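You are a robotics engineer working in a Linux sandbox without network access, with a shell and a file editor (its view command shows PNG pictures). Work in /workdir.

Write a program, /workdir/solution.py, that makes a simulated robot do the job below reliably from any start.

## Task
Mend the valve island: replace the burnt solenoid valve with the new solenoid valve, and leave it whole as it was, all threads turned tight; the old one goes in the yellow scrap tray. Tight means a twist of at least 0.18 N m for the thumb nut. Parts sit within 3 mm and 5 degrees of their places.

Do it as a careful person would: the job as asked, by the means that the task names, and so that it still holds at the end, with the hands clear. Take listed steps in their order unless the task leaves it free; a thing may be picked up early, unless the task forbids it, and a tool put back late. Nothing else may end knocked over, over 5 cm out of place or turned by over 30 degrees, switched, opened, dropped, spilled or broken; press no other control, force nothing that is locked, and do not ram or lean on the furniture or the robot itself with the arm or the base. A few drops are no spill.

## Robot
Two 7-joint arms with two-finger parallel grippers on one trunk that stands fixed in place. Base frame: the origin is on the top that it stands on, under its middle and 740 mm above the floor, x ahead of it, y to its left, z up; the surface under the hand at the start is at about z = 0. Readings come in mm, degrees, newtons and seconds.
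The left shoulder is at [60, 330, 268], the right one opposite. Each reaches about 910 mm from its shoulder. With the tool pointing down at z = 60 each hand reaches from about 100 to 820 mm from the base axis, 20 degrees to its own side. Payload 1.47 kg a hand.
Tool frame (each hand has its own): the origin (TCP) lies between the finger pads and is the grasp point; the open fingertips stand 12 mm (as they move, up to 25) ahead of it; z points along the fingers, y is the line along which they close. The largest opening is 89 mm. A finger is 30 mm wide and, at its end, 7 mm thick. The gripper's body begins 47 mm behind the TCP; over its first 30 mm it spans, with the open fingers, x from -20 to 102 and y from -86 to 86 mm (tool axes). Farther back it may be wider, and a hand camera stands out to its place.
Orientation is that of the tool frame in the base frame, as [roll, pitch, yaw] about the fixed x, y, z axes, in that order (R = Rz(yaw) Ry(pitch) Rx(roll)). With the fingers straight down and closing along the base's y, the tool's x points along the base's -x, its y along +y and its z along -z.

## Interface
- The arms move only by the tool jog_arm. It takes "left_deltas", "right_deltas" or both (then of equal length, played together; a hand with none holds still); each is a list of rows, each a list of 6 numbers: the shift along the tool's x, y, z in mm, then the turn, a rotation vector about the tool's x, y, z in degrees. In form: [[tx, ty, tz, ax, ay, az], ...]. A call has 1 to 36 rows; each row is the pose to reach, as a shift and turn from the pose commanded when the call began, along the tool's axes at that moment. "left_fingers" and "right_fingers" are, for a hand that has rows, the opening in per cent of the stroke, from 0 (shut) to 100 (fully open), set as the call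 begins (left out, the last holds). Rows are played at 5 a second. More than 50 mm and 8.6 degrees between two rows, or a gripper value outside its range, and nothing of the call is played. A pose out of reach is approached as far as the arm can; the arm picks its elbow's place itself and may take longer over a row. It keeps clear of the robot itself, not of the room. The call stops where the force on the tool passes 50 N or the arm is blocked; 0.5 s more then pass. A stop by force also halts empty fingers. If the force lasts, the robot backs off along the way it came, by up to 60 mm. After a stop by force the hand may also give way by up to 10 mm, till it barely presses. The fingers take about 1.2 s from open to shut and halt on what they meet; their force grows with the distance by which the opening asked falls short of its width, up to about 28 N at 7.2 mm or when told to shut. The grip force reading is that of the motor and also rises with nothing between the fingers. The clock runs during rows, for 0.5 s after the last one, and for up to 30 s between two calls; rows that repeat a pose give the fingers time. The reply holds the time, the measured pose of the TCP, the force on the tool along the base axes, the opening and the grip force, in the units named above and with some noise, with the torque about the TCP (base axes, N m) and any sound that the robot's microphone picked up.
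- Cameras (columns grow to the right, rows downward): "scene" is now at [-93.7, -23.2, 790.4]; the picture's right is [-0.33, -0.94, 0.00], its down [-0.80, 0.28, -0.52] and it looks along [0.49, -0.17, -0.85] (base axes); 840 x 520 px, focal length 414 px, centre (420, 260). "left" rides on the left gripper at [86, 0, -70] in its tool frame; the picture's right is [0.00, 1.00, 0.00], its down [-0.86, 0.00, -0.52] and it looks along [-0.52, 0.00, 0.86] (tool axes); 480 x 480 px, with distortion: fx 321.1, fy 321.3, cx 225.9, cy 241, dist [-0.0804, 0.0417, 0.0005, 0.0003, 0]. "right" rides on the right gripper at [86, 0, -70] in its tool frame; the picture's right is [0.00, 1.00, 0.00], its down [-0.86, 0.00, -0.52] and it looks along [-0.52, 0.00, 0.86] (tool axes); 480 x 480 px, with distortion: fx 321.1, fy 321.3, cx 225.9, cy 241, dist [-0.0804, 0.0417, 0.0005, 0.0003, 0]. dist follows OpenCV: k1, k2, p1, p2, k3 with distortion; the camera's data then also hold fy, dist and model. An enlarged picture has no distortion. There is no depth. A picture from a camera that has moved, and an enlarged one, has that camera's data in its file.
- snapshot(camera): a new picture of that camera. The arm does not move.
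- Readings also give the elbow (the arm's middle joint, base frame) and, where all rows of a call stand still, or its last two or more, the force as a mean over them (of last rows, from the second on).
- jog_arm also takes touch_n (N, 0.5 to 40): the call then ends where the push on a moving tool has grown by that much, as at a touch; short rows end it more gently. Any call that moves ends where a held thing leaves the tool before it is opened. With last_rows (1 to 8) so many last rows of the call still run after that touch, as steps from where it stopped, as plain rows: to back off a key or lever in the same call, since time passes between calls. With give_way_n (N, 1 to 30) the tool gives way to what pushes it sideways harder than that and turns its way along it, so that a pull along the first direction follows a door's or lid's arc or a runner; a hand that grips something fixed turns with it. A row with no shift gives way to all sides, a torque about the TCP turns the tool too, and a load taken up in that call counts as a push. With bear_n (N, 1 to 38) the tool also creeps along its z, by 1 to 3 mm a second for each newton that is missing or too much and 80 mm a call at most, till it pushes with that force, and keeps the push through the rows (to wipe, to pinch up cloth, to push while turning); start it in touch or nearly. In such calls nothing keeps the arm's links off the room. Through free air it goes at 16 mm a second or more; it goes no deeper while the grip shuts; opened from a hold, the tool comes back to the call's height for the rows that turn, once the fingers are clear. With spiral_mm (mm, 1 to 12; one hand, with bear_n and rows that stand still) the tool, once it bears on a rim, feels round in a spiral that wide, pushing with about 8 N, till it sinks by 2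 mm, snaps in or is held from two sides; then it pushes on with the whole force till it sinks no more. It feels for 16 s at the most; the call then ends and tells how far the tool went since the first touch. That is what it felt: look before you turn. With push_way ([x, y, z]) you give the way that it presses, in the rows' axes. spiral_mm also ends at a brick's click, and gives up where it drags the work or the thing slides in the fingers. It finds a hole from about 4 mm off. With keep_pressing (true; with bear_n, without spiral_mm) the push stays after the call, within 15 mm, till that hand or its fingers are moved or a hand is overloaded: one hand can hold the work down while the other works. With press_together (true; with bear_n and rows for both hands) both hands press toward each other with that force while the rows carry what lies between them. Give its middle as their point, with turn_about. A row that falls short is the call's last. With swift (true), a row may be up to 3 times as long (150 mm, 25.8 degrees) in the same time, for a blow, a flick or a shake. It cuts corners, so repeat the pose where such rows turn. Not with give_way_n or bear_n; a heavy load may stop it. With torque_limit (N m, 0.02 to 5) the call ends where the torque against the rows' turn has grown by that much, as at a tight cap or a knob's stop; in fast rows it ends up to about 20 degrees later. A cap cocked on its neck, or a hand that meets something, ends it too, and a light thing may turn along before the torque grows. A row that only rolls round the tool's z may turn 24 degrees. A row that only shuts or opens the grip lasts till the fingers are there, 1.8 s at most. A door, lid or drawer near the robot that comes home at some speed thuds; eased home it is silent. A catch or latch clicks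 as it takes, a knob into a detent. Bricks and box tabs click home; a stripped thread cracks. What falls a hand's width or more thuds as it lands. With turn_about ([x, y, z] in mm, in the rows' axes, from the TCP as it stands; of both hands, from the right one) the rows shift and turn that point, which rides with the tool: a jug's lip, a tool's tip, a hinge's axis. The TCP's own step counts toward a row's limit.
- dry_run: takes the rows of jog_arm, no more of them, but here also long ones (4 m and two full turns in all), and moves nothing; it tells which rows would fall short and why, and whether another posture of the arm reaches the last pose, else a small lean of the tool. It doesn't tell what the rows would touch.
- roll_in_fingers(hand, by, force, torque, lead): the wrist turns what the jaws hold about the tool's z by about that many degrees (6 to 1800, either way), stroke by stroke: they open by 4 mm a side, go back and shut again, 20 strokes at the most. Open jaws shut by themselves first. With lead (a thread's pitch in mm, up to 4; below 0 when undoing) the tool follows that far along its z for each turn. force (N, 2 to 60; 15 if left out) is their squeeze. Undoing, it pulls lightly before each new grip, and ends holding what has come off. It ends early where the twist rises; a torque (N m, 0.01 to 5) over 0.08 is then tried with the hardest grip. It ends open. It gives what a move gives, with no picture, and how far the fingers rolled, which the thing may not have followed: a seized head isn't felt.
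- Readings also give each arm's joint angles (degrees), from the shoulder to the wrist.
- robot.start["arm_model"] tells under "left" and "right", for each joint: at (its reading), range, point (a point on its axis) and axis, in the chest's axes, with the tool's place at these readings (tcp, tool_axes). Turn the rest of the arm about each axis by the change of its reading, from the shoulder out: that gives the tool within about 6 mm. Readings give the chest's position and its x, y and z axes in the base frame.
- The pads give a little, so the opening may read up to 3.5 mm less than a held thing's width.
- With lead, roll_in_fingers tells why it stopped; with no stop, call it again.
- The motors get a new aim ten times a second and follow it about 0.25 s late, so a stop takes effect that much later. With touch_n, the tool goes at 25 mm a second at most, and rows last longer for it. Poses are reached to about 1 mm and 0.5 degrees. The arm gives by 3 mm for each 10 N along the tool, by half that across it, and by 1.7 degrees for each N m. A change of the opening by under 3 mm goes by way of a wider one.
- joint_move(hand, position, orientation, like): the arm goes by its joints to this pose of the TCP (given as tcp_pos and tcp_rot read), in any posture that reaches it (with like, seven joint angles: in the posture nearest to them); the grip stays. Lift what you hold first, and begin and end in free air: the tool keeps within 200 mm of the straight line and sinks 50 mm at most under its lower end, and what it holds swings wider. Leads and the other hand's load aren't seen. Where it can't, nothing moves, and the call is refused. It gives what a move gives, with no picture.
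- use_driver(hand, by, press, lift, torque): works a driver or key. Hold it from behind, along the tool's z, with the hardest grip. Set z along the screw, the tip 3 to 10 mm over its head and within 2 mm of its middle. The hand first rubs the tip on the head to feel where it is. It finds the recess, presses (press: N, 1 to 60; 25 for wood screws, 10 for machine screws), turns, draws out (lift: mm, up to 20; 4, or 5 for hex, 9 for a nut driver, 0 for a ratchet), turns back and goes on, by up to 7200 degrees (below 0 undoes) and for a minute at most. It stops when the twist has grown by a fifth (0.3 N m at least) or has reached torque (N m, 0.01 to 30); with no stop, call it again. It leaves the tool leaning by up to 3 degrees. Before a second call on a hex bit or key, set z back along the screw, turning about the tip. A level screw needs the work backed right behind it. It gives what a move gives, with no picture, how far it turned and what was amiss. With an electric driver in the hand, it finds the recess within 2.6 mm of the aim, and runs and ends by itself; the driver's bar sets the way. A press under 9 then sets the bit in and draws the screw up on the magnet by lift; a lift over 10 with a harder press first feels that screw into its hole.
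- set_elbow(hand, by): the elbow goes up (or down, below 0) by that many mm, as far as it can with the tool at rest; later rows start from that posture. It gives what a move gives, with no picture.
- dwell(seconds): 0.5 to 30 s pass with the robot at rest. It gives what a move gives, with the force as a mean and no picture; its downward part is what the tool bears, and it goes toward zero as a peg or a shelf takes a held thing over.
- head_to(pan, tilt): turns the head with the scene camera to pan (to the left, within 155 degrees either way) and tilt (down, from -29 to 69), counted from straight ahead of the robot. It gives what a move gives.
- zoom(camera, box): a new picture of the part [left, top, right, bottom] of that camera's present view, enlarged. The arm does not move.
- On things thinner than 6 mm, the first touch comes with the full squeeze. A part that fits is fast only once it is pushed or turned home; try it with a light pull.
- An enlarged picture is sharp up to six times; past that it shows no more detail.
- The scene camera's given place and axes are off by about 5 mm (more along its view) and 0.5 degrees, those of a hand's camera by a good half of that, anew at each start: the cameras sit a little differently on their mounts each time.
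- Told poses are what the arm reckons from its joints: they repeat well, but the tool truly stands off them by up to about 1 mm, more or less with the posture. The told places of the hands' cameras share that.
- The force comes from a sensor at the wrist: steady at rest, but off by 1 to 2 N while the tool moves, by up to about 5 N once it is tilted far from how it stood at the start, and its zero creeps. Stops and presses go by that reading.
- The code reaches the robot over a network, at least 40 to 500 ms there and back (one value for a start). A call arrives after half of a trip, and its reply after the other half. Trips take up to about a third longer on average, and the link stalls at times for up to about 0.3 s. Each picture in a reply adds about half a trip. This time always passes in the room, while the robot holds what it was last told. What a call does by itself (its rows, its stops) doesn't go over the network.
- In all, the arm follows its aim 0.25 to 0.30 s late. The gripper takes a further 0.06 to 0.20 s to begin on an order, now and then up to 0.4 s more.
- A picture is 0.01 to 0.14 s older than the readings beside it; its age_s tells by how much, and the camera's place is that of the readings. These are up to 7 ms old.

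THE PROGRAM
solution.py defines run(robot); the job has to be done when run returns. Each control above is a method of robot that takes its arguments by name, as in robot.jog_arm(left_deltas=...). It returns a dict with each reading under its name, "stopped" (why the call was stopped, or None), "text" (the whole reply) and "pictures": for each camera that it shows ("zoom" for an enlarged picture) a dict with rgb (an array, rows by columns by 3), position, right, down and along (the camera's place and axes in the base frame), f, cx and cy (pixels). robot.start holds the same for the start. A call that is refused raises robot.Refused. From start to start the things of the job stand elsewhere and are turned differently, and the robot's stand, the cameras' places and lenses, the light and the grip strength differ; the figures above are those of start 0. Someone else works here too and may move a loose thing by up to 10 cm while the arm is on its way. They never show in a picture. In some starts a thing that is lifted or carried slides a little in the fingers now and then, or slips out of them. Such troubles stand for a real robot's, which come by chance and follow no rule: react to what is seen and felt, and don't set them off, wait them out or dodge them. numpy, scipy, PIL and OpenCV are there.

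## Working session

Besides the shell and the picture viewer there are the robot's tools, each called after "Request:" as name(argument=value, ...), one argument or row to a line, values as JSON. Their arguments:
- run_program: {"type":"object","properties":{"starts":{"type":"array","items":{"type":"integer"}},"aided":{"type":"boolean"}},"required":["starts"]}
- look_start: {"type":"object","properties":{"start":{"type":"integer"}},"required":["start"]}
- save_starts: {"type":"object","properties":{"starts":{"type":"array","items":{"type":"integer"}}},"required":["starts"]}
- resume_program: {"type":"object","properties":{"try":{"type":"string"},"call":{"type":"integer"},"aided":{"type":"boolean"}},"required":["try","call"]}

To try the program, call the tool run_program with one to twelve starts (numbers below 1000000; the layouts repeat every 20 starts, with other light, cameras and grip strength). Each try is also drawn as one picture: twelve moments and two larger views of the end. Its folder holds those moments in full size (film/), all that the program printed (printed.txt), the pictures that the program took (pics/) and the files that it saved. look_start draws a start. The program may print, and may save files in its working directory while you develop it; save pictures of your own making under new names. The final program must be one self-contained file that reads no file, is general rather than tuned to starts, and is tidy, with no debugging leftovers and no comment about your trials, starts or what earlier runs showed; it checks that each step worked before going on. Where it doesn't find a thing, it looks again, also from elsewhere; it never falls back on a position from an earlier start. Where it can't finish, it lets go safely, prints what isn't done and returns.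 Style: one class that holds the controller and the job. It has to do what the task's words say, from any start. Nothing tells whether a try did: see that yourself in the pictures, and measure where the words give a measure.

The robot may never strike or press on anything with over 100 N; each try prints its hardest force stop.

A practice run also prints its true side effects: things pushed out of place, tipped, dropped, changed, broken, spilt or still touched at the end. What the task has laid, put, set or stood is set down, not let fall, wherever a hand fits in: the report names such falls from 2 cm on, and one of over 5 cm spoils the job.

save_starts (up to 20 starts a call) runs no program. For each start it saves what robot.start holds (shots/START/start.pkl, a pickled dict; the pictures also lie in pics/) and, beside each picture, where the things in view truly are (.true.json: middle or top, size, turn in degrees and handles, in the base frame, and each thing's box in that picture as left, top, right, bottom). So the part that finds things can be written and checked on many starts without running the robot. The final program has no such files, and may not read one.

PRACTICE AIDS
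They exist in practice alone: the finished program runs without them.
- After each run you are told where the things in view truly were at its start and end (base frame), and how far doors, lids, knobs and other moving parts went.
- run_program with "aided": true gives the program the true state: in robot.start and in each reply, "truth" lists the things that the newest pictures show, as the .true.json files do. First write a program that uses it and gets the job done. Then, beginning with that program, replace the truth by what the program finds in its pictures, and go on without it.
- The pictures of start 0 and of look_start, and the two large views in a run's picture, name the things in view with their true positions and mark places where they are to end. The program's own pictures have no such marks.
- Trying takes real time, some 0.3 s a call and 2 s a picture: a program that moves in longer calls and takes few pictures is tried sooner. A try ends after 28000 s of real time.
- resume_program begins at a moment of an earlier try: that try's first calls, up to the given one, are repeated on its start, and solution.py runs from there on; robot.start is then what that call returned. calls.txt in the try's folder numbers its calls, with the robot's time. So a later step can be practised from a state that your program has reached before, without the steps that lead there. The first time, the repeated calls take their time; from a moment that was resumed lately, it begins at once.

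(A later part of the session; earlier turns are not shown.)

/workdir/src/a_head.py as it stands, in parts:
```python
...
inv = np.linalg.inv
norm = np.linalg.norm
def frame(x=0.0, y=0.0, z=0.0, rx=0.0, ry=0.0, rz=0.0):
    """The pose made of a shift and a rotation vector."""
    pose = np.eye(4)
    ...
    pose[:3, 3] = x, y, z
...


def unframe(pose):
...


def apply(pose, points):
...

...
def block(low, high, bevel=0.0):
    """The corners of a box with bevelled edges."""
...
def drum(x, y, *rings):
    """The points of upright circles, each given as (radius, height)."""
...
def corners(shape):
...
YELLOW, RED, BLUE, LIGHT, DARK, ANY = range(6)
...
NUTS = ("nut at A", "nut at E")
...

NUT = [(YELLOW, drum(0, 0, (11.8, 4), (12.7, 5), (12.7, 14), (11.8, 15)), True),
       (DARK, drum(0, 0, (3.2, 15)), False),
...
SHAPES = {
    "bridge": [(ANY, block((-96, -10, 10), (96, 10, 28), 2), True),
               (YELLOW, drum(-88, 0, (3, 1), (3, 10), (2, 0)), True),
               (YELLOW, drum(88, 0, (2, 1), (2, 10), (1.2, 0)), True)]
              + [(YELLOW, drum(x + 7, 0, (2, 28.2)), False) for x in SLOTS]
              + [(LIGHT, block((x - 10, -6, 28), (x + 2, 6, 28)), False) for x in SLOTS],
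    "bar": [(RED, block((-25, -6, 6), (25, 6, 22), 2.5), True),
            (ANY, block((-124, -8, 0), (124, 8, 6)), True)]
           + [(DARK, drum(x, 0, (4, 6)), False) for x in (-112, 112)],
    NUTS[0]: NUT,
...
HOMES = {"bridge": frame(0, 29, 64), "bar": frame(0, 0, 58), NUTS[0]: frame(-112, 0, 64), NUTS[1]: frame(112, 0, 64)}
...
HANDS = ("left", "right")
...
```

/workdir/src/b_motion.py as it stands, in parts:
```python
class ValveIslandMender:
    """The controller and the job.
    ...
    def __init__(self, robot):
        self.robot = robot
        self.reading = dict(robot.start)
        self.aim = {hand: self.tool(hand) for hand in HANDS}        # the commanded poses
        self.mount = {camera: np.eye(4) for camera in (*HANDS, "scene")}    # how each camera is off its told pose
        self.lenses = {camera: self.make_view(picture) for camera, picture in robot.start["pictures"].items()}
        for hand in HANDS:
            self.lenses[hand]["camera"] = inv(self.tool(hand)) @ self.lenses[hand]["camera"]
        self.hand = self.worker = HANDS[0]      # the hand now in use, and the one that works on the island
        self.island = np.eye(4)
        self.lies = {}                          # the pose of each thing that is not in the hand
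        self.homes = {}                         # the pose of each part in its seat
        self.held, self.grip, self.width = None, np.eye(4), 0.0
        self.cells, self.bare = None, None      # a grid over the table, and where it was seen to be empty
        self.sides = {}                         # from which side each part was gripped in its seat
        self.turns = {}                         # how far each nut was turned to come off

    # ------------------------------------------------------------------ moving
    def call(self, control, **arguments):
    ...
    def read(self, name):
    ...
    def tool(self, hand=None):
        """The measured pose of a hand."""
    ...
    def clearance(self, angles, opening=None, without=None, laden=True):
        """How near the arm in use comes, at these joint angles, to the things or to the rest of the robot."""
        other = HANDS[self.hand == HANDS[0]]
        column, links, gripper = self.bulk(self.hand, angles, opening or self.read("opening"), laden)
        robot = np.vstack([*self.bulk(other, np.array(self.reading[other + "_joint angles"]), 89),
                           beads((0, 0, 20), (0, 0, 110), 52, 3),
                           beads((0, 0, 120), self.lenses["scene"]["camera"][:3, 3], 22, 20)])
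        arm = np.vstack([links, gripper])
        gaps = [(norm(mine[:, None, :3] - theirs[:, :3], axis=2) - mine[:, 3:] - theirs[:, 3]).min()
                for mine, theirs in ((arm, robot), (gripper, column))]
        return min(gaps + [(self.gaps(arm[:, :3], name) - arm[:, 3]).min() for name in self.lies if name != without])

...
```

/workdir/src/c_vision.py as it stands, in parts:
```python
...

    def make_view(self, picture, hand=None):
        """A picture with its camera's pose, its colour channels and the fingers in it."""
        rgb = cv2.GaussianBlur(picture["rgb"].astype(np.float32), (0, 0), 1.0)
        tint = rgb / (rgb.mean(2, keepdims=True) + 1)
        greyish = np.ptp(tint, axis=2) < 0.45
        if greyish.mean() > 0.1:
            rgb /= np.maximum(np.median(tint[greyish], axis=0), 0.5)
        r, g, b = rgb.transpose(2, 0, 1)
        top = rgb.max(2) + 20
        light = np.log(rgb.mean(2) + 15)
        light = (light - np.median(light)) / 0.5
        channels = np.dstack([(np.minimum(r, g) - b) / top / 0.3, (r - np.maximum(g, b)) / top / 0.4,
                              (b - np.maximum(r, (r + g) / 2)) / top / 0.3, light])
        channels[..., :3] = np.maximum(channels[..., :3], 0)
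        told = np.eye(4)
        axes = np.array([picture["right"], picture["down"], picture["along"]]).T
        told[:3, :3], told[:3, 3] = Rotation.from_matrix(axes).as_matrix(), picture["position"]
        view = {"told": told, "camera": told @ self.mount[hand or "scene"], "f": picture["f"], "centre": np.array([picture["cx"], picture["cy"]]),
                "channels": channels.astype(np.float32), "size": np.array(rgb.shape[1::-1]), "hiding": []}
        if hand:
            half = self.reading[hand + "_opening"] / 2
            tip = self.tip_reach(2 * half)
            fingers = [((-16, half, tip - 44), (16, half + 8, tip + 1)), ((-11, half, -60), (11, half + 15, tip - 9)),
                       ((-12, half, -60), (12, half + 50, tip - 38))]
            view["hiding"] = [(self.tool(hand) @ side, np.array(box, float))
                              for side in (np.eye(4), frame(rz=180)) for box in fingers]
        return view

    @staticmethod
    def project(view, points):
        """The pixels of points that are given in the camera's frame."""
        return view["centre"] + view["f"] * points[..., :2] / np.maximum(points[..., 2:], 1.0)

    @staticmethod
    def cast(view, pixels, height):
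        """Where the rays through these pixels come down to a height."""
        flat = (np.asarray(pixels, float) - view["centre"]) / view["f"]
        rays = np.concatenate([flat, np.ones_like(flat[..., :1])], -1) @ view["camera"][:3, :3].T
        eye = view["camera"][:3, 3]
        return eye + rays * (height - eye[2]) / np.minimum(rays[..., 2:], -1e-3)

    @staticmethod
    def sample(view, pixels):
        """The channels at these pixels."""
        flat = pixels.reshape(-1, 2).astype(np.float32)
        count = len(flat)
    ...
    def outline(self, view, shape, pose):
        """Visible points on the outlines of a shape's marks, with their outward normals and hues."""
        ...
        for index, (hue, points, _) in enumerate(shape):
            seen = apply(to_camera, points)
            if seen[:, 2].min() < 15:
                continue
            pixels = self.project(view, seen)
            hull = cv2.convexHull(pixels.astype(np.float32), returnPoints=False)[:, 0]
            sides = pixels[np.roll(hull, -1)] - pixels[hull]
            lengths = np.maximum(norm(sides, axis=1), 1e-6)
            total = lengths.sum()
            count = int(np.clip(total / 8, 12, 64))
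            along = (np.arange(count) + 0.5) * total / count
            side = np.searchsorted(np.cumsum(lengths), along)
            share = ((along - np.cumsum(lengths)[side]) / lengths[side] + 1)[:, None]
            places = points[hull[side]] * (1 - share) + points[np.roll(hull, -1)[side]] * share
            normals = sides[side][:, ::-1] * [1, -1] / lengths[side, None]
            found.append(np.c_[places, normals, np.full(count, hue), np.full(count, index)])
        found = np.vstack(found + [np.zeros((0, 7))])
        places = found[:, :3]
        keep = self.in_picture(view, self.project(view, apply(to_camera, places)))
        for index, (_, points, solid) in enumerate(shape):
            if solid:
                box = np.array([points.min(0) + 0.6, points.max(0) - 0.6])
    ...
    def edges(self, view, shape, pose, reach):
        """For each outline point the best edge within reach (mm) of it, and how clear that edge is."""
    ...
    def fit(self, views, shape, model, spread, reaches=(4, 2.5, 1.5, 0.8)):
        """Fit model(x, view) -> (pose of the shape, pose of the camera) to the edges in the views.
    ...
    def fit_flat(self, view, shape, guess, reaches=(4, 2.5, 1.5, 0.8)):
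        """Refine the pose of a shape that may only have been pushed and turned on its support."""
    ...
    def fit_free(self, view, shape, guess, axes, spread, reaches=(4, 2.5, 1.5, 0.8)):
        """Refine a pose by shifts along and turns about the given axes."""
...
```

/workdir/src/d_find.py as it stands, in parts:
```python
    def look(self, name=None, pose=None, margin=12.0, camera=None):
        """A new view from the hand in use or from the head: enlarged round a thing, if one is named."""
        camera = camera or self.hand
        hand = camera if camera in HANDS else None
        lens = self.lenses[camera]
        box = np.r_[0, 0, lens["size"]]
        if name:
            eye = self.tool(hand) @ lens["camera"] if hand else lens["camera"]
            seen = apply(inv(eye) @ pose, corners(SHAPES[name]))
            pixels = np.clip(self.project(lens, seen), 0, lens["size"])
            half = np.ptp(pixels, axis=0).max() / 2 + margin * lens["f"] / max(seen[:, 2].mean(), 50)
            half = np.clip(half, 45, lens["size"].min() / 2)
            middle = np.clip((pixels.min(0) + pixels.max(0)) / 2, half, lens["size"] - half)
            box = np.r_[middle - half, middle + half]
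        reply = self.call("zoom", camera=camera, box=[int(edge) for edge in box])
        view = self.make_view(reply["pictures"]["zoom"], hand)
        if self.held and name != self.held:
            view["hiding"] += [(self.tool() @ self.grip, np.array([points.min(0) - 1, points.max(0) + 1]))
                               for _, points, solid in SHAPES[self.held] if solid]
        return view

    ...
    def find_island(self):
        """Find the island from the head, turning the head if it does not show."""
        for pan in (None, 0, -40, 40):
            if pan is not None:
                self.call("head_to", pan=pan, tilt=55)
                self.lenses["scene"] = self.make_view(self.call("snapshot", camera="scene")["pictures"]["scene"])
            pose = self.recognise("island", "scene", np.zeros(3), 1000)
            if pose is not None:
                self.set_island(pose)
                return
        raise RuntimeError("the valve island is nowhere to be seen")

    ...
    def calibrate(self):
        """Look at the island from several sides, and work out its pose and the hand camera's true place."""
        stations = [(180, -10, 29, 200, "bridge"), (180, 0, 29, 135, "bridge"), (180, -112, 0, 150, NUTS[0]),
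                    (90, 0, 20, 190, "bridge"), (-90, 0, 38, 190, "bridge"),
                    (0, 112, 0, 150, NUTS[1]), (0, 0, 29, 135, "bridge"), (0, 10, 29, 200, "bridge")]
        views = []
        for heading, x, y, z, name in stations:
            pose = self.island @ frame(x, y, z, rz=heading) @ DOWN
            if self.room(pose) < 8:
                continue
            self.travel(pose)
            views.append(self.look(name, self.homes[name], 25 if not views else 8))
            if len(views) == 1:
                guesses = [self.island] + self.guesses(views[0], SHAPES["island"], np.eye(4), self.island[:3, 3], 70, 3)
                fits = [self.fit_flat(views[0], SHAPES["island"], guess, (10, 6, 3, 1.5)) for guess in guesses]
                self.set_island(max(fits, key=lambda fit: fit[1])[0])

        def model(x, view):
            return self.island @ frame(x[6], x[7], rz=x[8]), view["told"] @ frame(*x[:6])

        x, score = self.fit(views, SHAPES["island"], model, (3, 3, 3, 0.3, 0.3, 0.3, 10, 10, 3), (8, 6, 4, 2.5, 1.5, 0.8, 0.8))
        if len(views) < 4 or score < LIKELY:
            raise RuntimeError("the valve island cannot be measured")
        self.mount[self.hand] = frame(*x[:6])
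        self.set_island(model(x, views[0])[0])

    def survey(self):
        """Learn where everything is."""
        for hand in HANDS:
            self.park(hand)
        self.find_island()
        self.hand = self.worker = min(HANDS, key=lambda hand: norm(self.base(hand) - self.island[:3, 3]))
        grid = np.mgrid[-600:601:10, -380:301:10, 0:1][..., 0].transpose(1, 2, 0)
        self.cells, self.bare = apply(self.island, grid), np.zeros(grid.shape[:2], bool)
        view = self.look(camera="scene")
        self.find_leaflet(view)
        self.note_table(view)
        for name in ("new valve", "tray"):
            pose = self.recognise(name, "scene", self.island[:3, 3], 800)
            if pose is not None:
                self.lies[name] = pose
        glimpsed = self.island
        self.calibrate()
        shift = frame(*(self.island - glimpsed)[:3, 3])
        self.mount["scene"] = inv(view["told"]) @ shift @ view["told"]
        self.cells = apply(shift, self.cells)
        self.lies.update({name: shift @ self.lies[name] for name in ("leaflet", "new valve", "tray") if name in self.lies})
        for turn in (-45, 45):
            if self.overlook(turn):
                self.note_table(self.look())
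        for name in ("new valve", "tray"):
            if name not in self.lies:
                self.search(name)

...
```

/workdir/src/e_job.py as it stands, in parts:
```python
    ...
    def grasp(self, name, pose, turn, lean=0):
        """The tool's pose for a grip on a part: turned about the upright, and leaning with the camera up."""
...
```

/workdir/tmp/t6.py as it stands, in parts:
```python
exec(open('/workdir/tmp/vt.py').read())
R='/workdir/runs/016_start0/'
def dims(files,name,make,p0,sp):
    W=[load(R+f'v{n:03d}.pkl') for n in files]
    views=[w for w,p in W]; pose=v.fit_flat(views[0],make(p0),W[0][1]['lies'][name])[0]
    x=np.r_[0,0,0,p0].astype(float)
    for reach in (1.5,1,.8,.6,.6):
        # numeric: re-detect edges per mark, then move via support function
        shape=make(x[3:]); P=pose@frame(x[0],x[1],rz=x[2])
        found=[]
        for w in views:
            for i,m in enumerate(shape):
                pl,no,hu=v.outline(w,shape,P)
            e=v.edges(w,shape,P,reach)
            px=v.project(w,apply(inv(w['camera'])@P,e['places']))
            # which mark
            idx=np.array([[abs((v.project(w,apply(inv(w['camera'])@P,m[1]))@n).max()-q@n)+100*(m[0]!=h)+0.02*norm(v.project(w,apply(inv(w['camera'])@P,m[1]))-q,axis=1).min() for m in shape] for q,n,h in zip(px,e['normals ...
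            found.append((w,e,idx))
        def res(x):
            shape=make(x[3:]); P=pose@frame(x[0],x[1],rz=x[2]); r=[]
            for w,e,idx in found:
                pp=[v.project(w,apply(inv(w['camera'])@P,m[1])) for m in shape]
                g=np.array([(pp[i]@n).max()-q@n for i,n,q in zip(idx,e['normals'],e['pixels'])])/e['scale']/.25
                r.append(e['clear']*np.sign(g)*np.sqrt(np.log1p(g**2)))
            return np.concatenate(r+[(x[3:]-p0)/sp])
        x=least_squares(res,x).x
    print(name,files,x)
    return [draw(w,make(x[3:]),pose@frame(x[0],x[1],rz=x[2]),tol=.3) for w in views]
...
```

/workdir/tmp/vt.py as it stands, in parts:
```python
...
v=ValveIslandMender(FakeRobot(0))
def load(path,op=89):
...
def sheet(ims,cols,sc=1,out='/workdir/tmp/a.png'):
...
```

View /workdir/tmp/a.png

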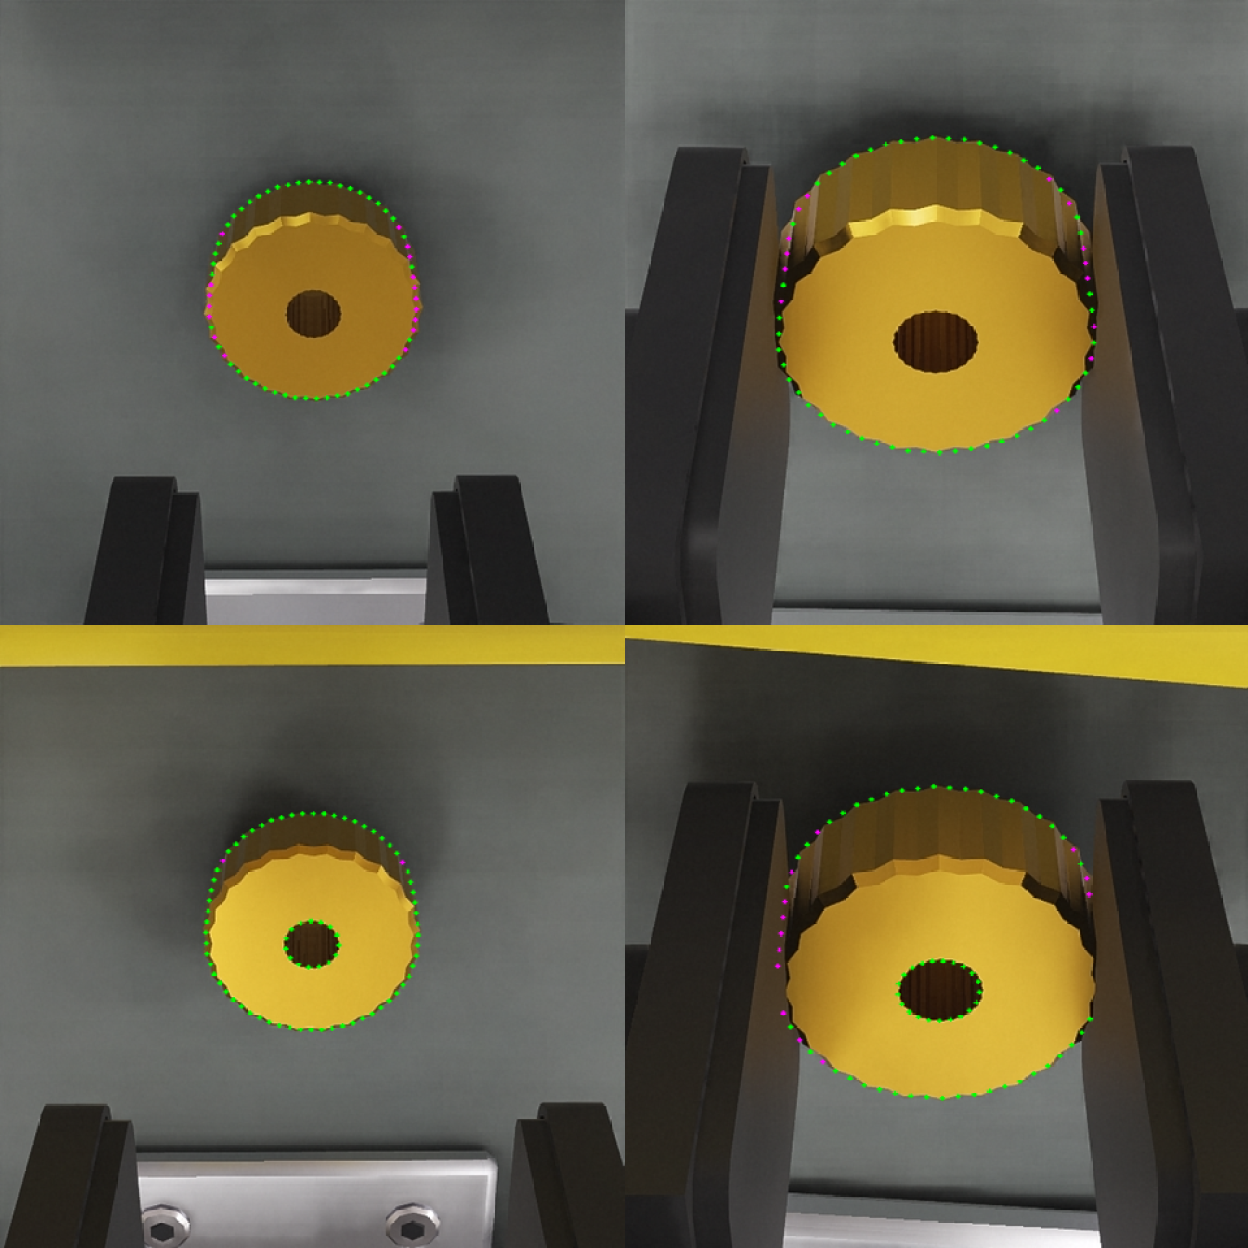

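```bash
cd /workdir && cat > tmp/t7.py <<'EOF'
exec(open('/workdir/tmp/vt.py').read())
R='/workdir/runs/016_start0/'
ims=[]
for n,name,box in ((116,'bar',(160,220,300,470)),(173,'bar',(160,100,300,400)),(177,'bar',(160,220,300,470)),(181,'bar',(160,220,300,470))):
    w,p=load(R+f'v{n:03d}.pkl')
    pose={116:p['island']@HOMES['bar'],173:p['lies'].get('bar'),177:p['lies'].get('bar'),181:None}[n]
    if pose is None: pose=w['tool']@inv(v.grasp('bar',np.eye(4),0))
    k=4; im=cv2.resize(w['rgb'][:,:,::-1],None,fx=k,fy=k,interpolation=cv2.INTER_CUBIC)
    e=v.edges(w,SHAPES['bar'],pose,1.2); px=v.project(w,apply(inv(w['camera'])@pose,e['places']))
    for q in px: cv2.circle(im,(int((q[0]+.5)*k),int((q[1]+.5)*k)),2,(0,255,0),-1)
    ims.append(im[box[1]*k:box[3]*k,box[0]*k:box[2]*k])
sheet(ims,4,.8)
EOF
python3 tmp/t7.py
```

```text
(no output)
```

View /workdir/tmp/a.png

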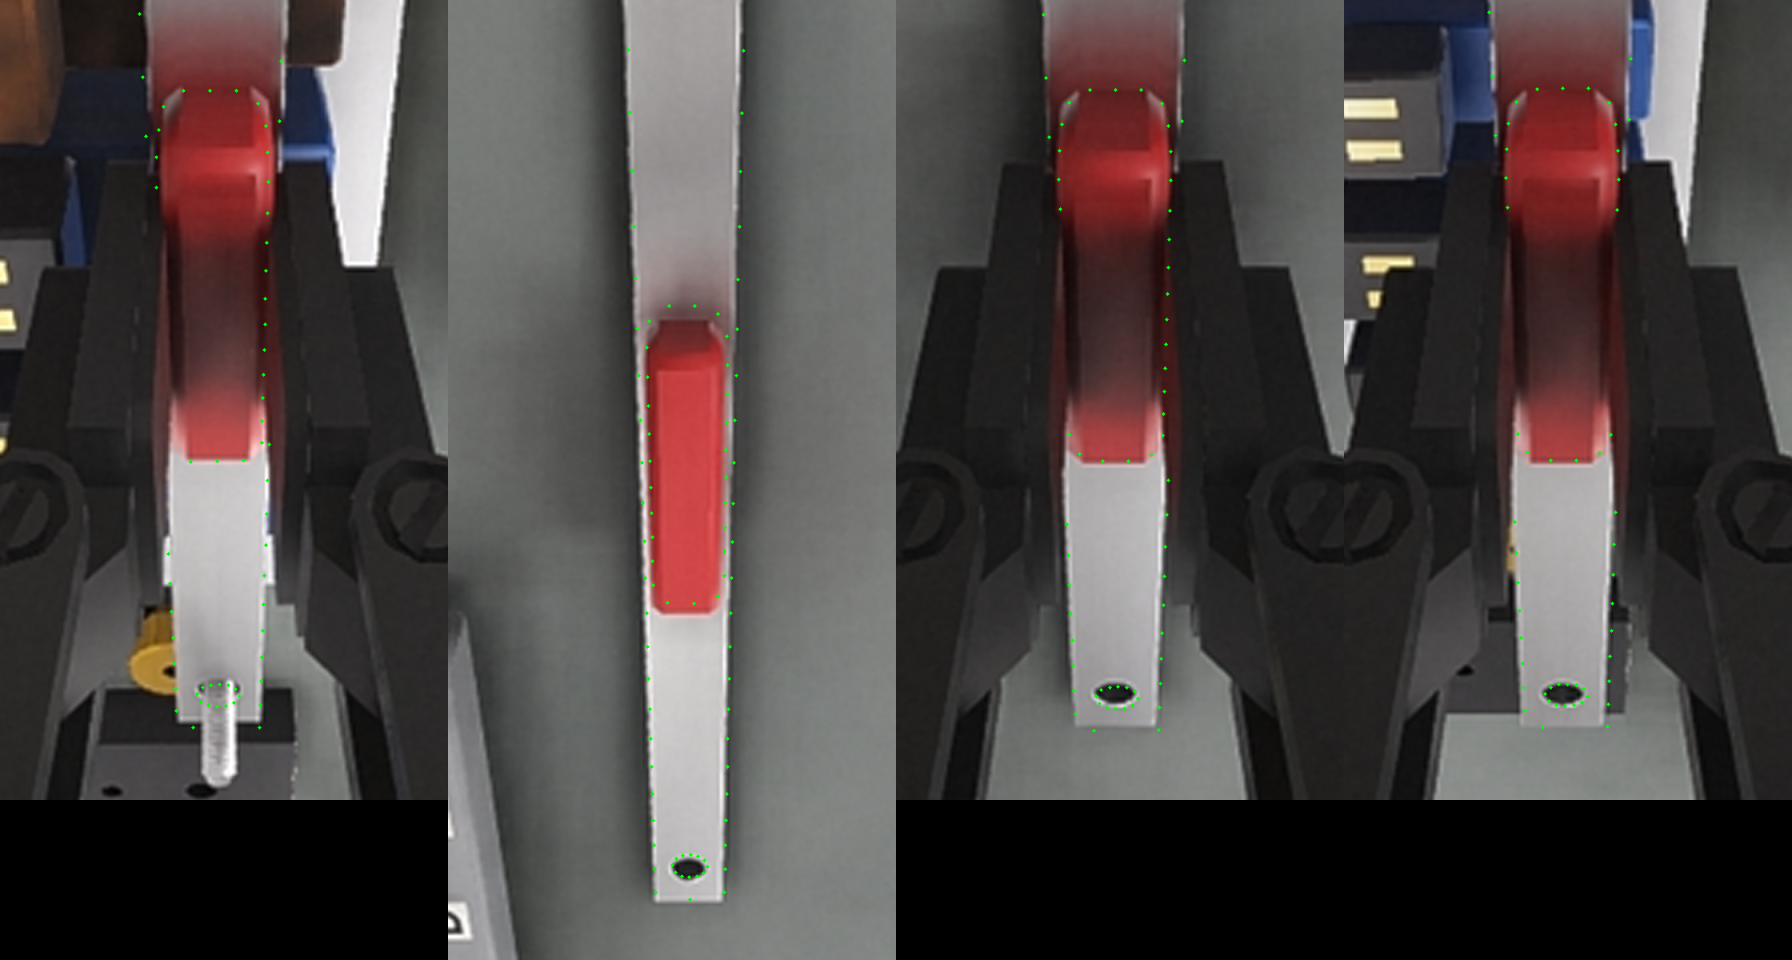

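```bash
cd /workdir && python3 - <<'EOF'
import re
s=open('src/a_head.py').read()
s=s.replace('''(ANY, block((-124, -8, 0), (124, 8, 6)), True)]
           + [(DARK, drum(x, 0, (4, 6)), False) for x in (-112, 112)],''','''(ANY, block((-124, -8, 0), (124, 8, 6), 0.6), True)]
           + [(DARK, drum(x, 0, (3.5, 5.5)), False) for x in (-112, 112)],''')
s=s.replace("(11.8, 4), (12.7, 5), (12.7, 14), (11.8, 15)","(11.6, 4), (12.6, 5), (12.6, 14), (11.6, 15)")
open('src/a_head.py','w').write(s)
s=open('src/c_vision.py').read()
s=s.replace('''            total = lengths.sum()
            count = int(np.clip(total / 8, 12, 64))
            along = (np.arange(count) + 0.5) * total / count
            side = np.searchsorted(np.cumsum(lengths), along)
            share = ((along - np.cumsum(lengths)[side]) / lengths[side] + 1)[:, None]
''','''            count = int(np.clip(lengths.sum() / 8, 12, 64))
            dues = np.minimum(lengths, lengths.sum() / 8)
            along = (np.arange(count) + 0.5) * dues.sum() / count
            side = np.searchsorted(np.cumsum(dues), along)
            share = ((along - np.cumsum(dues)[side]) / dues[side] + 1)[:, None]
''')
open('src/c_vision.py','w').write(s)
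EOF
cat > tmp/t8.py <<'EOF'
exec(open('/workdir/tmp/vt.py').read())
R='/workdir/runs/016_start0/'
sp=eval(sys.argv[1]) if len(sys.argv)>1 else (1,.001,2,.001,1.5,.001)
def sight(w,name,grip):
    T=w['tool']; pose,sc=v.fit_free(w,SHAPES[name],T@grip,T@frame(z=18),sp,(8,4,2.5,1.5,.8)); return inv(T)@pose,sc
for name,turn,hov,ref,later in (('bridge',0,None,32,(35,38)),('bar',0,None,116,(119,122)),('burnt valve',180,None,134,(137,141)),('new valve',180,147,151,(155,161)),('bar',0,173,177,(181,)),(NUTS[0],0,188,192,(196,203)),(NUTS[1],0,252,256,(260,267)),('bridge',0,293,297,(301,310))):
    w,p=load(R+f'v{ref:03d}.pkl'); pose=p['lies'][name]
    if hov:
        wh,ph=load(R+f'v{hov:03d}.pkl'); pose=v.fit_flat(wh,SHAPES[name],ph['lies'][name],(12,8,4,2.5,1.5,.8))[0]
    seen,sc=v.fit_flat(w,SHAPES[name],pose)
    N=inv(v.grasp(name,np.eye(4),turn)); D=unframe(inv(w['tool'])@pose@inv(N)); D2=unframe(inv(w['tool'])@seen@inv(N))
    grip=frame(*D*[1,0,1,0,1,0])@N
    s0,sc0=sight(w,name,grip)
    print(name,'hover',D[:3],'closed',D2[:3],round(sc,2),'seems',unframe(frame(z=-18)@s0@inv(grip)@frame(z=18))[[0,2,4]],round(sc0,2))
    for n in later:
        w,p=load(R+f'v{n:03d}.pkl'); s1,sc1=sight(w,name,grip)
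        pts=v.outline(w,SHAPES[name],w['tool']@s1)[0]
        rays=[apply(inv(w['camera'])@w['tool']@g,pts) for g in (s0,s1)]
        sh=norm(np.cross(rays[0]/norm(rays[0],axis=1,keepdims=True),rays[1]),axis=1)
        print('     ',n,unframe(frame(z=-18)@s1@inv(s0)@frame(z=18))[[0,2,4]],round(sc1,2),'shift',sh.mean().round(2),sh.max().round(2))
EOF
python3 tmp/t8.py; python3 tmp/t8.py "(.15,.001,.3,.001,.3,.001)"
```

```text
bridge hover [ 0.02 -0.1  -0.1 ] closed [-0.09 -0.38 -0.1 ] 0.92 seems [-0.29  0.33  0.13] 0.88
      35 [-0.23 -0.14  0.03] 0.85 shift 0.25 0.29
      38 [-0.04  0.07 -0.05] 0.82 shift 0.02 0.06
bar hover [-0.35 -0.58 -0.1 ] closed [ 1.75 -0.04 -0.1 ] 0.54 seems [ 0.55 -0.36  0.64] 0.56
      119 [-0.83  0.83 -0.41] 0.69 shift 0.31 0.94
      122 [-0.88  0.41 -0.36] 0.72 shift 0.57 0.97
burnt valve hover [-0.25  0.27  0.  ] closed [-0.52  0.35  0.  ] 0.67 seems [-1.03 -5.35 -8.03] 0.3
      137 [1.5  6.11 7.75] 0.33 shift 4.33 6.75
      141 [-0.33  5.68  5.29] 0.37 shift 3.28 4.5
new valve hover [0.48 0.09 0.4 ] closed [ 0.45 -0.36  0.4 ] 0.78 seems [-0.58  0.69  0.2 ] 0.8
      155 [ 2.36 -1.78 -1.59] 0.64 shift 0.66 1.09
      161 [ 0.42 -0.86 -1.25] 0.6 shift 0.29 0.52
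bar hover [-0.13 -0.18 -0.2 ] closed [ 0.92 -0.34 -0.2 ] 0.66 seems [-0.   -0.4   0.43] 0.68
      181 [ 1.19 -0.56  0.02] 0.74 shift 0.44 1.21
nut at A hover [-0.21  0.38 -0.9 ] closed [ 0.3   0.24 -0.9 ] 0.8 seems [-0.22  0.92 -2.  ] 0.82
      196 [ 0.13  0.28 -0.31] 0.82 shift 0.27 0.3
      203 [-0.76  0.52  0.26] 0.67 shift 0.2 0.29
nut at E hover [ 0.25  0.02 -0.1 ] closed [ 0.37  0.35 -0.1 ] 0.81 seems [-0.67  0.97 -1.81] 0.81
      260 [-2.59  0.26  2.04] 0.63 shift 1.6 1.88
      267 [-2.55 -0.17  1.17] 0.7 shift 1.92 2.12
bridge hover [-0.48 -0.37 -0.3 ] closed [-0.69 -0.21 -0.3 ] 0.91 seems [-0.4   0.37  0.26] 0.92
      301 [0.76 0.04 0.01] 0.91 shift 0.58 0.76
      310 [ 0.55 -0.08 -0.04] 0.81 shift 0.35 0.56
bridge hover [ 0.02 -0.1  -0.1 ] closed [-0.09 -0.38 -0.1 ] 0.92 seems [-0.18  0.19  0.2 ] 0.87
      35 [-0.18 -0.2   0.05] 0.85 shift 0.24 0.28
      38 [-0.04  0.06 -0.06] 0.82 shift 0.02 0.06
bar hover [-0.35 -0.58 -0.1 ] closed [ 1.75 -0.04 -0.1 ] 0.54 seems [0.03 0.11 0.48] 0.55
      119 [-0.01  0.11 -0.21] 0.69 shift 0.15 0.32
      122 [-0.05 -0.22 -0.2 ] 0.72 shift 0.32 0.61
burnt valve hover [-0.25  0.27  0.  ] closed [-0.52  0.35  0.  ] 0.67 seems [-0.02  0.22 -0.16] 0.28
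      137 [ 0.06  0.34 -0.08] 0.33 shift 0.31 0.34
      141 [-0.25 -0.36 -0.27] 0.21 shift 0.4 0.49
new valve hover [0.48 0.09 0.4 ] closed [ 0.45 -0.36  0.4 ] 0.78 seems [-0.29  0.38  0.01] 0.8
      155 [ 0.7  -0.21 -0.7 ] 0.58 shift 0.41 0.56
      161 [ 0.22 -0.51 -0.58] 0.6 shift 0.19 0.28
bar hover [-0.13 -0.18 -0.2 ] closed [ 0.92 -0.34 -0.2 ] 0.66 seems [-0.06 -0.26  0.37] 0.68
      181 [ 0.07  0.23 -0.1 ] 0.73 shift 0.14 0.23
nut at A hover [-0.21  0.38 -0.9 ] closed [ 0.3   0.24 -0.9 ] 0.8 seems [ 0.12  0.39 -0.27] 0.8
      196 [0.07 0.29 0.03] 0.82 shift 0.25 0.26
      203 [-0.1  -0.2   0.21] 0.66 shift 0.19 0.21
nut at E hover [ 0.25  0.02 -0.1 ] closed [ 0.37  0.35 -0.1 ] 0.81 seems [-0.04  0.15 -0.2 ] 0.81
      260 [-0.47 -1.45  0.2 ] 0.42 shift 1.3 1.35
      267 [-0.49 -1.82  0.14] 0.51 shift 1.57 1.65
bridge hover [-0.48 -0.37 -0.3 ] closed [-0.69 -0.21 -0.3 ] 0.91 seems [-0.28  0.21  0.33] 0.92
      301 [ 0.57  0.29 -0.1 ] 0.91 shift 0.57 0.67
      310 [ 0.41  0.11 -0.13] 0.81 shift 0.34 0.47
```

```bash
cd /workdir && cat > tmp/t9.py <<'EOF'
exec(open('/workdir/tmp/vt.py').read())
R='/workdir/runs/016_start0/'
C=v.lenses['right']['camera']
for f in sorted(glob.glob(R+'v*.pkl')):
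    w,p=load(f)
    if p['tool'] is None: continue
    print(f[-7:-4],unframe(inv(p['tool'])@w['told']@inv(C)), p.get('age_s'))
EOF
python3 tmp/t9.py | cut -c1-70 | paste - - | column -t -s$'\t'
```

```text
bash: column: command not found
```

```bash
cd /workdir && python3 tmp/t9.py | cut -c1-70 | paste - -
```

```text
011 [-0.13  0.81  0.18 -0.06  0.02 -0.01] 0.093	013 [ 0.04  0.82 -0.02 -0.19  0.02 -0.02] 0.085
015 [-0.14  0.78  0.35  0.04  0.14 -0.08] 0.091	017 [ 0.84  1.    0.14 -0.09  0.03 -0.07] 0.082
019 [ 1.15  0.04  0.42 -0.1   0.12 -0.13] 0.092	021 [ 1.37  0.17  0.82 -0.1  -0.02 -0.01] 0.075
023 [ 1.44  0.35  0.51 -0.12  0.08 -0.07] 0.085	025 [ 1.68  0.84  0.48 -0.09  0.07  0.02] 0.072
027 [0.47 1.49 0.19 0.08 0.01 0.01] 0.101	032 [ 1.57  0.18  0.37 -0.08  0.14 -0.03] 0.097
035 [ 1.3   0.11  0.28 -0.07  0.05 -0.  ] 0.084	038 [ 1.61  0.12  0.31 -0.07  0.08 -0.04] 0.09
047 [ 1.18 -0.33  0.33  0.    0.05 -0.03] 0.092	072 [-0.2   0.6   0.35 -0.01 -0.    0.02] 0.095
082 [ 0.58 -0.54  0.43 -0.02  0.12 -0.05] 0.098	106 [ 1.41  0.54  0.28 -0.1   0.06 -0.07] 0.078
116 [ 1.4   0.28  0.34 -0.13  0.06  0.03] 0.075	119 [ 1.62  0.1   0.26 -0.06  0.07 -0.05] 0.077
122 [ 1.11  0.44  0.24  0.    0.07 -0.04] 0.1	128 [ 2.11  0.72  0.25 -0.1   0.17 -0.  ] 0.085
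134 [ 1.37  0.45  0.4  -0.03  0.14 -0.07] 0.083	137 [ 2.02  0.23  0.53 -0.07  0.05 -0.03] 0.093
139 [-0.47  0.37  0.21  0.    0.06  0.  ] 0.098	141 [-0.21  0.64 -0.18 -0.02 -0.    0.06] 0.088
147 [-0.22  0.01  0.39 -0.01  0.03 -0.02] 0.07	151 [-0.05  0.25  0.07 -0.01  0.02 -0.06] 0.076
155 [ 0.5   1.34  0.29 -0.07 -0.01 -0.03] 0.096	161 [-0.35  0.78  0.21 -0.02  0.02  0.01] 0.085
173 [ 1.42  0.08  0.52 -0.07  0.15 -0.06] 0.087	177 [ 1.58  0.11  0.14 -0.05  0.12  0.03] 0.084
181 [ 1.49  0.28  0.45 -0.06  0.1   0.07] 0.089	188 [-0.31  0.72  0.08 -0.05  0.02  0.07] 0.09
192 [-0.22  0.59  0.14 -0.06  0.06 -0.02] 0.072	196 [ 0.27  0.11  0.08 -0.02  0.05 -0.03] 0.086
203 [-0.06 -0.4  -0.14 -0.02  0.02 -0.06] 0.07	252 [ 1.34  0.1   0.15 -0.01  0.07  0.01] 0.096
256 [ 1.54  0.58  0.42 -0.09  0.05 -0.02] 0.084	260 [-0.35  0.85  0.07 -0.08  0.01 -0.03] 0.093
267 [-0.55  1.01 -0.08 -0.    0.02  0.04] 0.077	293 [ 1.54  0.39  0.28 -0.11  0.09  0.02] 0.072
297 [ 0.88  0.2   0.26 -0.02  0.07 -0.02] 0.097	301 [ 1.63  0.53  0.33  0.    0.09 -0.04] 0.081
310 [ 1.44 -0.15  0.05 -0.01  0.1  -0.02] 0.096	
```

```bash
cd /workdir && cat > tmp/t10.py <<'EOF'
exec(open('/workdir/tmp/vt.py').read())
R='/workdir/runs/016_start0/'
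C=v.lenses['right']['camera']
for mode in (0,1):
    W=[load(R+f'v{n:03d}.pkl') for n in (11,13,15,17,19,21,23)]
    views=[w for w,p in W]; isl=W[-1][1]['island']
    if mode:
        for w in views: w['told']=w['tool']@C
    def model(x, view): return isl @ frame(x[6], x[7], rz=x[8]), view["told"] @ frame(*x[:6])
    x, score = v.fit(views, SHAPES["island"], model, (3, 3, 3, 0.3, 0.3, 0.3, 10, 10, 3), (8, 6, 4, 2.5, 1.5, 0.8, 0.8))
    P=model(x,views[0])[0]; print(mode,x,score,unframe(P))
    for w in views:
        w['camera']=model(x,w)[1]; q,s=v.fit_flat(w,SHAPES['island'],P,(1.5,.8)); print('   ',unframe(inv(P)@q)[[0,1,5]],round(s,2))
EOF
python3 tmp/t10.py; python3 -c "
import json
for t in json.load(open('/workdir/shots/0/pics/000_scene.true.json'))['things']: print(t['name'],t['centre'])"
```

```text
0 [ 0.14  0.68  1.89 -0.29 -0.2   0.4   1.89 -0.47 -0.46] 0.9265341177862984 [ 310.27 -143.06    0.      0.      0.    -45.02]
    [ 0.11 -0.06 -0.  ] 0.89
    [-0.16  0.03 -0.03] 0.87
    [0.03 1.27 0.62] 0.89
    [ 0.03 -0.06  0.02] 0.89
    [-0.09  2.23 -1.11] 0.88
    [-0.17  0.01  0.01] 0.9
    [ 0.14 -0.    0.  ] 0.89
1 [ 0.7  -0.08  1.79 -0.27 -0.18  0.44  1.09 -0.71 -0.5 ] 0.9172483130597792 [ 309.53 -142.66    0.      0.      0.    -45.06]
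    [ 0.01 -0.08  0.01] 0.89
    [-0.25 -0.11 -0.02] 0.88
    [0.16 1.41 0.67] 0.89
    [ 0.26  0.11 -0.01] 0.89
    [ 0.09  2.08 -1.1 ] 0.88
    [-0.27 -0.1   0.02] 0.89
    [-0.04  0.19 -0.06] 0.89
clamp bar [310.0, -143.0, 69.0]
solenoid valve [273.0, -89.0, 50.0]
solenoid valve [296.0, -112.0, 50.0]
solenoid valve [318.0, -134.0, 50.0]
new solenoid valve [271.0, 51.0, 25.0]
solenoid valve [363.0, -180.0, 50.0]
thumb nut [231.0, -64.0, 72.0]
thumb nut [389.0, -222.0, 72.0]
contact bridge [330.0, -122.0, 78.0]
burnt solenoid valve [341.0, -157.0, 50.0]Traceback (most recent call last):
  File "<string>", line 3, in <module>
    for t in json.load(open('/workdir/shots/0/pics/000_scene.true.json'))['things']: print(t['name'],t['centre'])
                                                                                                     ~^^^^^^^^^^
KeyError: 'centre'
```

```bash
cd /workdir && python3 - <<'EOF'
def sub(f,a,b):
    s=open(f).read(); assert s.count(a)==1,(f,a,s.count(a)); open(f,'w').write(s.replace(a,b))
sub('src/b_motion.py','''        self.mount = {camera: np.eye(4) for camera in (*HANDS, "scene")}    # how each camera is off its told pose
        self.lenses = {camera: self.make_view(picture) for camera, picture in robot.start["pictures"].items()}
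        for hand in HANDS:
            self.lenses[hand]["camera"] = inv(self.tool(hand)) @ self.lenses[hand]["camera"]
''','''        self.lenses, self.mount = {}, {}        # each camera's whole view, and its pose on what carries it
        for camera, picture in robot.start["pictures"].items():
            self.note_camera(camera, picture)
''')
sub('src/b_motion.py','''        self.held, self.grip, self.width = None, np.eye(4), 0.0
''','''        self.held, self.width = None, 0.0
        self.grip = self.seems = np.eye(4)      # the held part's pose in the tool's frame, and how a picture showed it
''')
sub('src/b_motion.py','''        self.turns = {}                         # how far each nut was turned to come off
''','')
sub('src/b_motion.py','''self.lenses["scene"]["camera"][:3, 3]''','''self.mount["scene"][:3, 3]''')
sub('src/c_vision.py','''    def make_view(self, picture, hand=None):
        """A picture with its camera's pose, its colour channels and the fingers in it."""
''','''    @staticmethod
    def lens(picture):
        return {"f": picture["f"], "centre": np.array([picture["cx"], picture["cy"]]),
                "size": np.array(picture["rgb"].shape[1::-1])}

    def carrier(self, camera):
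        return self.tool(camera) if camera in HANDS else np.eye(4)

    def note_camera(self, camera, picture):
        pose = frame(*picture["position"])
        axes = np.transpose([picture["right"], picture["down"], picture["along"]])
        pose[:3, :3] = Rotation.from_matrix(axes).as_matrix()
        self.lenses[camera], self.mount[camera] = self.lens(picture), inv(self.carrier(camera)) @ pose

    def make_view(self, picture, camera):
        """A picture with its camera's pose, its colour channels and the fingers in it."""
''')
sub('src/c_vision.py','''        told = np.eye(4)
        axes = np.array([picture["right"], picture["down"], picture["along"]]).T
        told[:3, :3], told[:3, 3] = Rotation.from_matrix(axes).as_matrix(), picture["position"]
        view = {"told": told, "camera": told @ self.mount[hand or "scene"], "f": picture["f"], "centre": np.array([picture["cx"], picture["cy"]]),
                "channels": channels.astype(np.float32), "size": np.array(rgb.shape[1::-1]), "hiding": []}
        if hand:
            half = self.reading[hand + "_opening"] / 2
''','''        view = {**self.lens(picture), "camera": self.carrier(camera) @ self.mount[camera],
                "channels": channels.astype(np.float32), "hiding": []}
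        if camera in HANDS:
            half = self.reading[camera + "_opening"] / 2
''')
sub('src/c_vision.py','''(self.tool(hand) @ side, np.array(box, float))''','''(self.tool(camera) @ side, np.array(box, float))''')
sub('src/c_vision.py','''        hand = camera if camera in HANDS else None
''','')
sub('src/c_vision.py','''            eye = self.tool(hand) @ lens["camera"] if hand else lens["camera"]
            seen = apply(inv(eye) @ pose, corners(SHAPES[name]))
''','''            seen = apply(inv(self.carrier(camera) @ self.mount[camera]) @ pose, corners(SHAPES[name]))
''')
sub('src/c_vision.py','''reply["pictures"]["zoom"], hand)''','''reply["pictures"]["zoom"], camera)''')
sub('src/d_find.py','''                self.lenses["scene"] = self.make_view(self.call("snapshot", camera="scene")["pictures"]["scene"])
''','''                self.note_camera("scene", self.call("snapshot", camera="scene")["pictures"]["scene"])
''')
sub('src/d_find.py','''view["told"] @ frame(*x[:6])''','''view["camera"] @ frame(*x[:6])''')
sub('src/d_find.py','''self.mount[self.hand] = frame(*x[:6])''','''self.mount[self.hand] = self.mount[self.hand] @ frame(*x[:6])''')
sub('src/d_find.py','''inv(view["told"]) @ shift @ view["told"]''','''shift @ self.mount["scene"]''')
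EOF
cat > tmp/vt.py <<'EOF'
import sys,pickle,time,glob,json,os
exec(''.join(open('/workdir/src/'+f).read() for f in sorted(os.listdir('/workdir/src')) if f[0] in 'abcdefg'))
np.set_printoptions(precision=2,suppress=True,linewidth=200)
class FakeRobot:
    Refused=KeyError
    def __init__(s,n): s.start=pickle.load(open(f'/workdir/shots/{n}/start.pkl','rb'))
v=ValveIslandMender(FakeRobot(0))
def load(path,mount=None):
    p=pickle.load(open(path,'rb'))
    if p['rgb'].ndim<3: p['rgb']=cv2.imdecode(p['rgb'],1)
    if p.get('tool') is None:
        v.note_camera('scene',p)
        if p.get('mount') is not None and p['mount'][2,3]>300: v.mount['scene']=p['mount']
        w=v.make_view(p,'scene'); w['rgb']=p['rgb']; return w,p
    T=p['tool']; v.tool=lambda h=None:T; v.hand='right'; v.reading['right_opening']=p['opening']
    v.mount['right']=p['mount'] if mount is None else mount
    w=v.make_view(p,'right'); w['rgb']=p['rgb']; w['tool']=T; return w,p
def draw(w,shape,pose,txt='',im=None,tol=.64):
    im=w['rgb'][:,:,::-1].copy() if im is None else im
    if pose is not None:
        e=v.edges(w,shape,pose,tol/.64*1.2); px=v.project(w,apply(inv(w['camera'])@pose,e['places']))
        for q,c,m in zip(px,e['clear'],e['miss']): cv2.circle(im,(int(q[0]*16),int(q[1]*16)),20,(0,255,0) if c>.5 and abs(m)<tol else (255,0,255),-1,cv2.LINE_AA,4)
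    cv2.putText(im,txt,(5,20),0,.6,(0,0,255),2); return im
def sheet(ims,cols,sc=1,out='/workdir/tmp/a.png'):
    h=max(i.shape[0] for i in ims); w=max(i.shape[1] for i in ims)
    ims=[cv2.copyMakeBorder(i,0,h-i.shape[0],0,w-i.shape[1],0) for i in ims]
    while len(ims)%cols: ims.append(ims[0]*0)
    m=np.vstack([np.hstack(ims[i:i+cols]) for i in range(0,len(ims),cols)])
    cv2.imwrite(out,cv2.resize(m,None,fx=sc,fy=sc,interpolation=cv2.INTER_AREA))
def truth(n):
    th={}
    for c in ('scene','left','right'):
        for t in json.load(open(f'/workdir/shots/{n}/pics/000_{c}.true.json'))['things']: th[t['name']]=t
    return th
EOF
python3 - <<'EOF'
s=open('/workdir/tmp/t8.py').read()
s=s.replace("R='/workdir/runs/016_start0/'","R='/workdir/runs/016_start0/'\nM=v.mount['right']@frame(.7,-.08,1.79,-.27,-.18,.44); S=frame(-.74,.4)")
s=s.replace("pkl')","pkl',M)").replace("('burnt valve',180","('burnt valve',0").replace("pose=p['lies'][name]","pose=S@p['lies'][name]")
open('/workdir/tmp/t8.py','w').write(s)
EOF
python3 tmp/t8.py "(.5,.001,1,.001,.7,.001)"
```

```text
bridge hover [-0.79  0.14 -0.1 ] closed [-0.98 -0.02 -0.1 ] 0.92 seems [-0.36  0.26  0.01] 0.93
      35 [ 0.11 -0.14  0.16] 0.92 shift 0.05 0.16
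      38 [ 0.03 -0.03  0.09] 0.9 shift 0.03 0.12
bar hover [-1.15 -0.34 -0.1 ] closed [ 0.95  0.01 -0.1 ] 0.54 seems [0.25 0.01 0.48] 0.56
      119 [-0.21  0.22 -0.26] 0.7 shift 0.19 0.43
      122 [-0.25  0.23 -0.27] 0.69 shift 0.21 0.45
burnt valve hover [-1.06  0.51  0.01] closed [-1.26  0.45  0.01] 0.67 seems [-1.63  0.93 -0.97] 0.66
      137 [ 0.6  -0.15  0.72] 0.85 shift 0.23 0.6
      141 [ 1.11 -0.1   1.98] 0.78 shift 0.47 1.4
new valve hover [1.3  0.69 0.4 ] closed [1.49 0.71 0.4 ] 0.72 seems [-0.12  0.32 -0.33] 0.71
      155 [-0.19 -0.02 -0.5 ] 0.71 shift 0.09 0.29
      161 [-0.16 -0.01 -0.44] 0.7 shift 0.07 0.25
bar hover [-1.24  0.26 -0.21] closed [-0.04  0.09 -0.2 ] 0.7 seems [ 0.04 -0.04  0.31] 0.68
      181 [ 0.26 -0.09 -0.1 ] 0.71 shift 0.15 0.24
nut at A hover [ 0.96  0.24 -0.9 ] closed [ 1.41  0.24 -0.9 ] 0.79 seems [-0.13  0.65 -1.04] 0.81
      196 [-0.23  0.16 -0.05] 0.81 shift 0.06 0.09
      203 [-0.33  0.23  0.07] 0.82 shift 0.09 0.13
nut at E hover [-0.38  0.46 -0.1 ] closed [-0.58  0.31 -0.1 ] 0.81 seems [-0.53  0.46 -0.95] 0.81
      260 [-0.5   0.47  0.7 ] 0.62 shift 0.08 0.14
      267 [-0.25  0.14  0.21] 0.75 shift 0.07 0.11
bridge hover [-1.38 -0.28 -0.3 ] closed [-0.81  0.18 -0.3 ] 0.92 seems [0.27 0.48 0.18] 0.93
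      301 [-0.01  0.    0.01] 0.91 shift 0.01 0.02
      310 [-0.04  0.16 -0.09] 0.9 shift 0.06 0.09Traceback (most recent call last):
  File "<stdin>", line 50, in <module>
  File "<stdin>", line 2, in sub
AssertionError: ('src/c_vision.py', '        hand = camera if camera in HANDS else None\n', 0)
```

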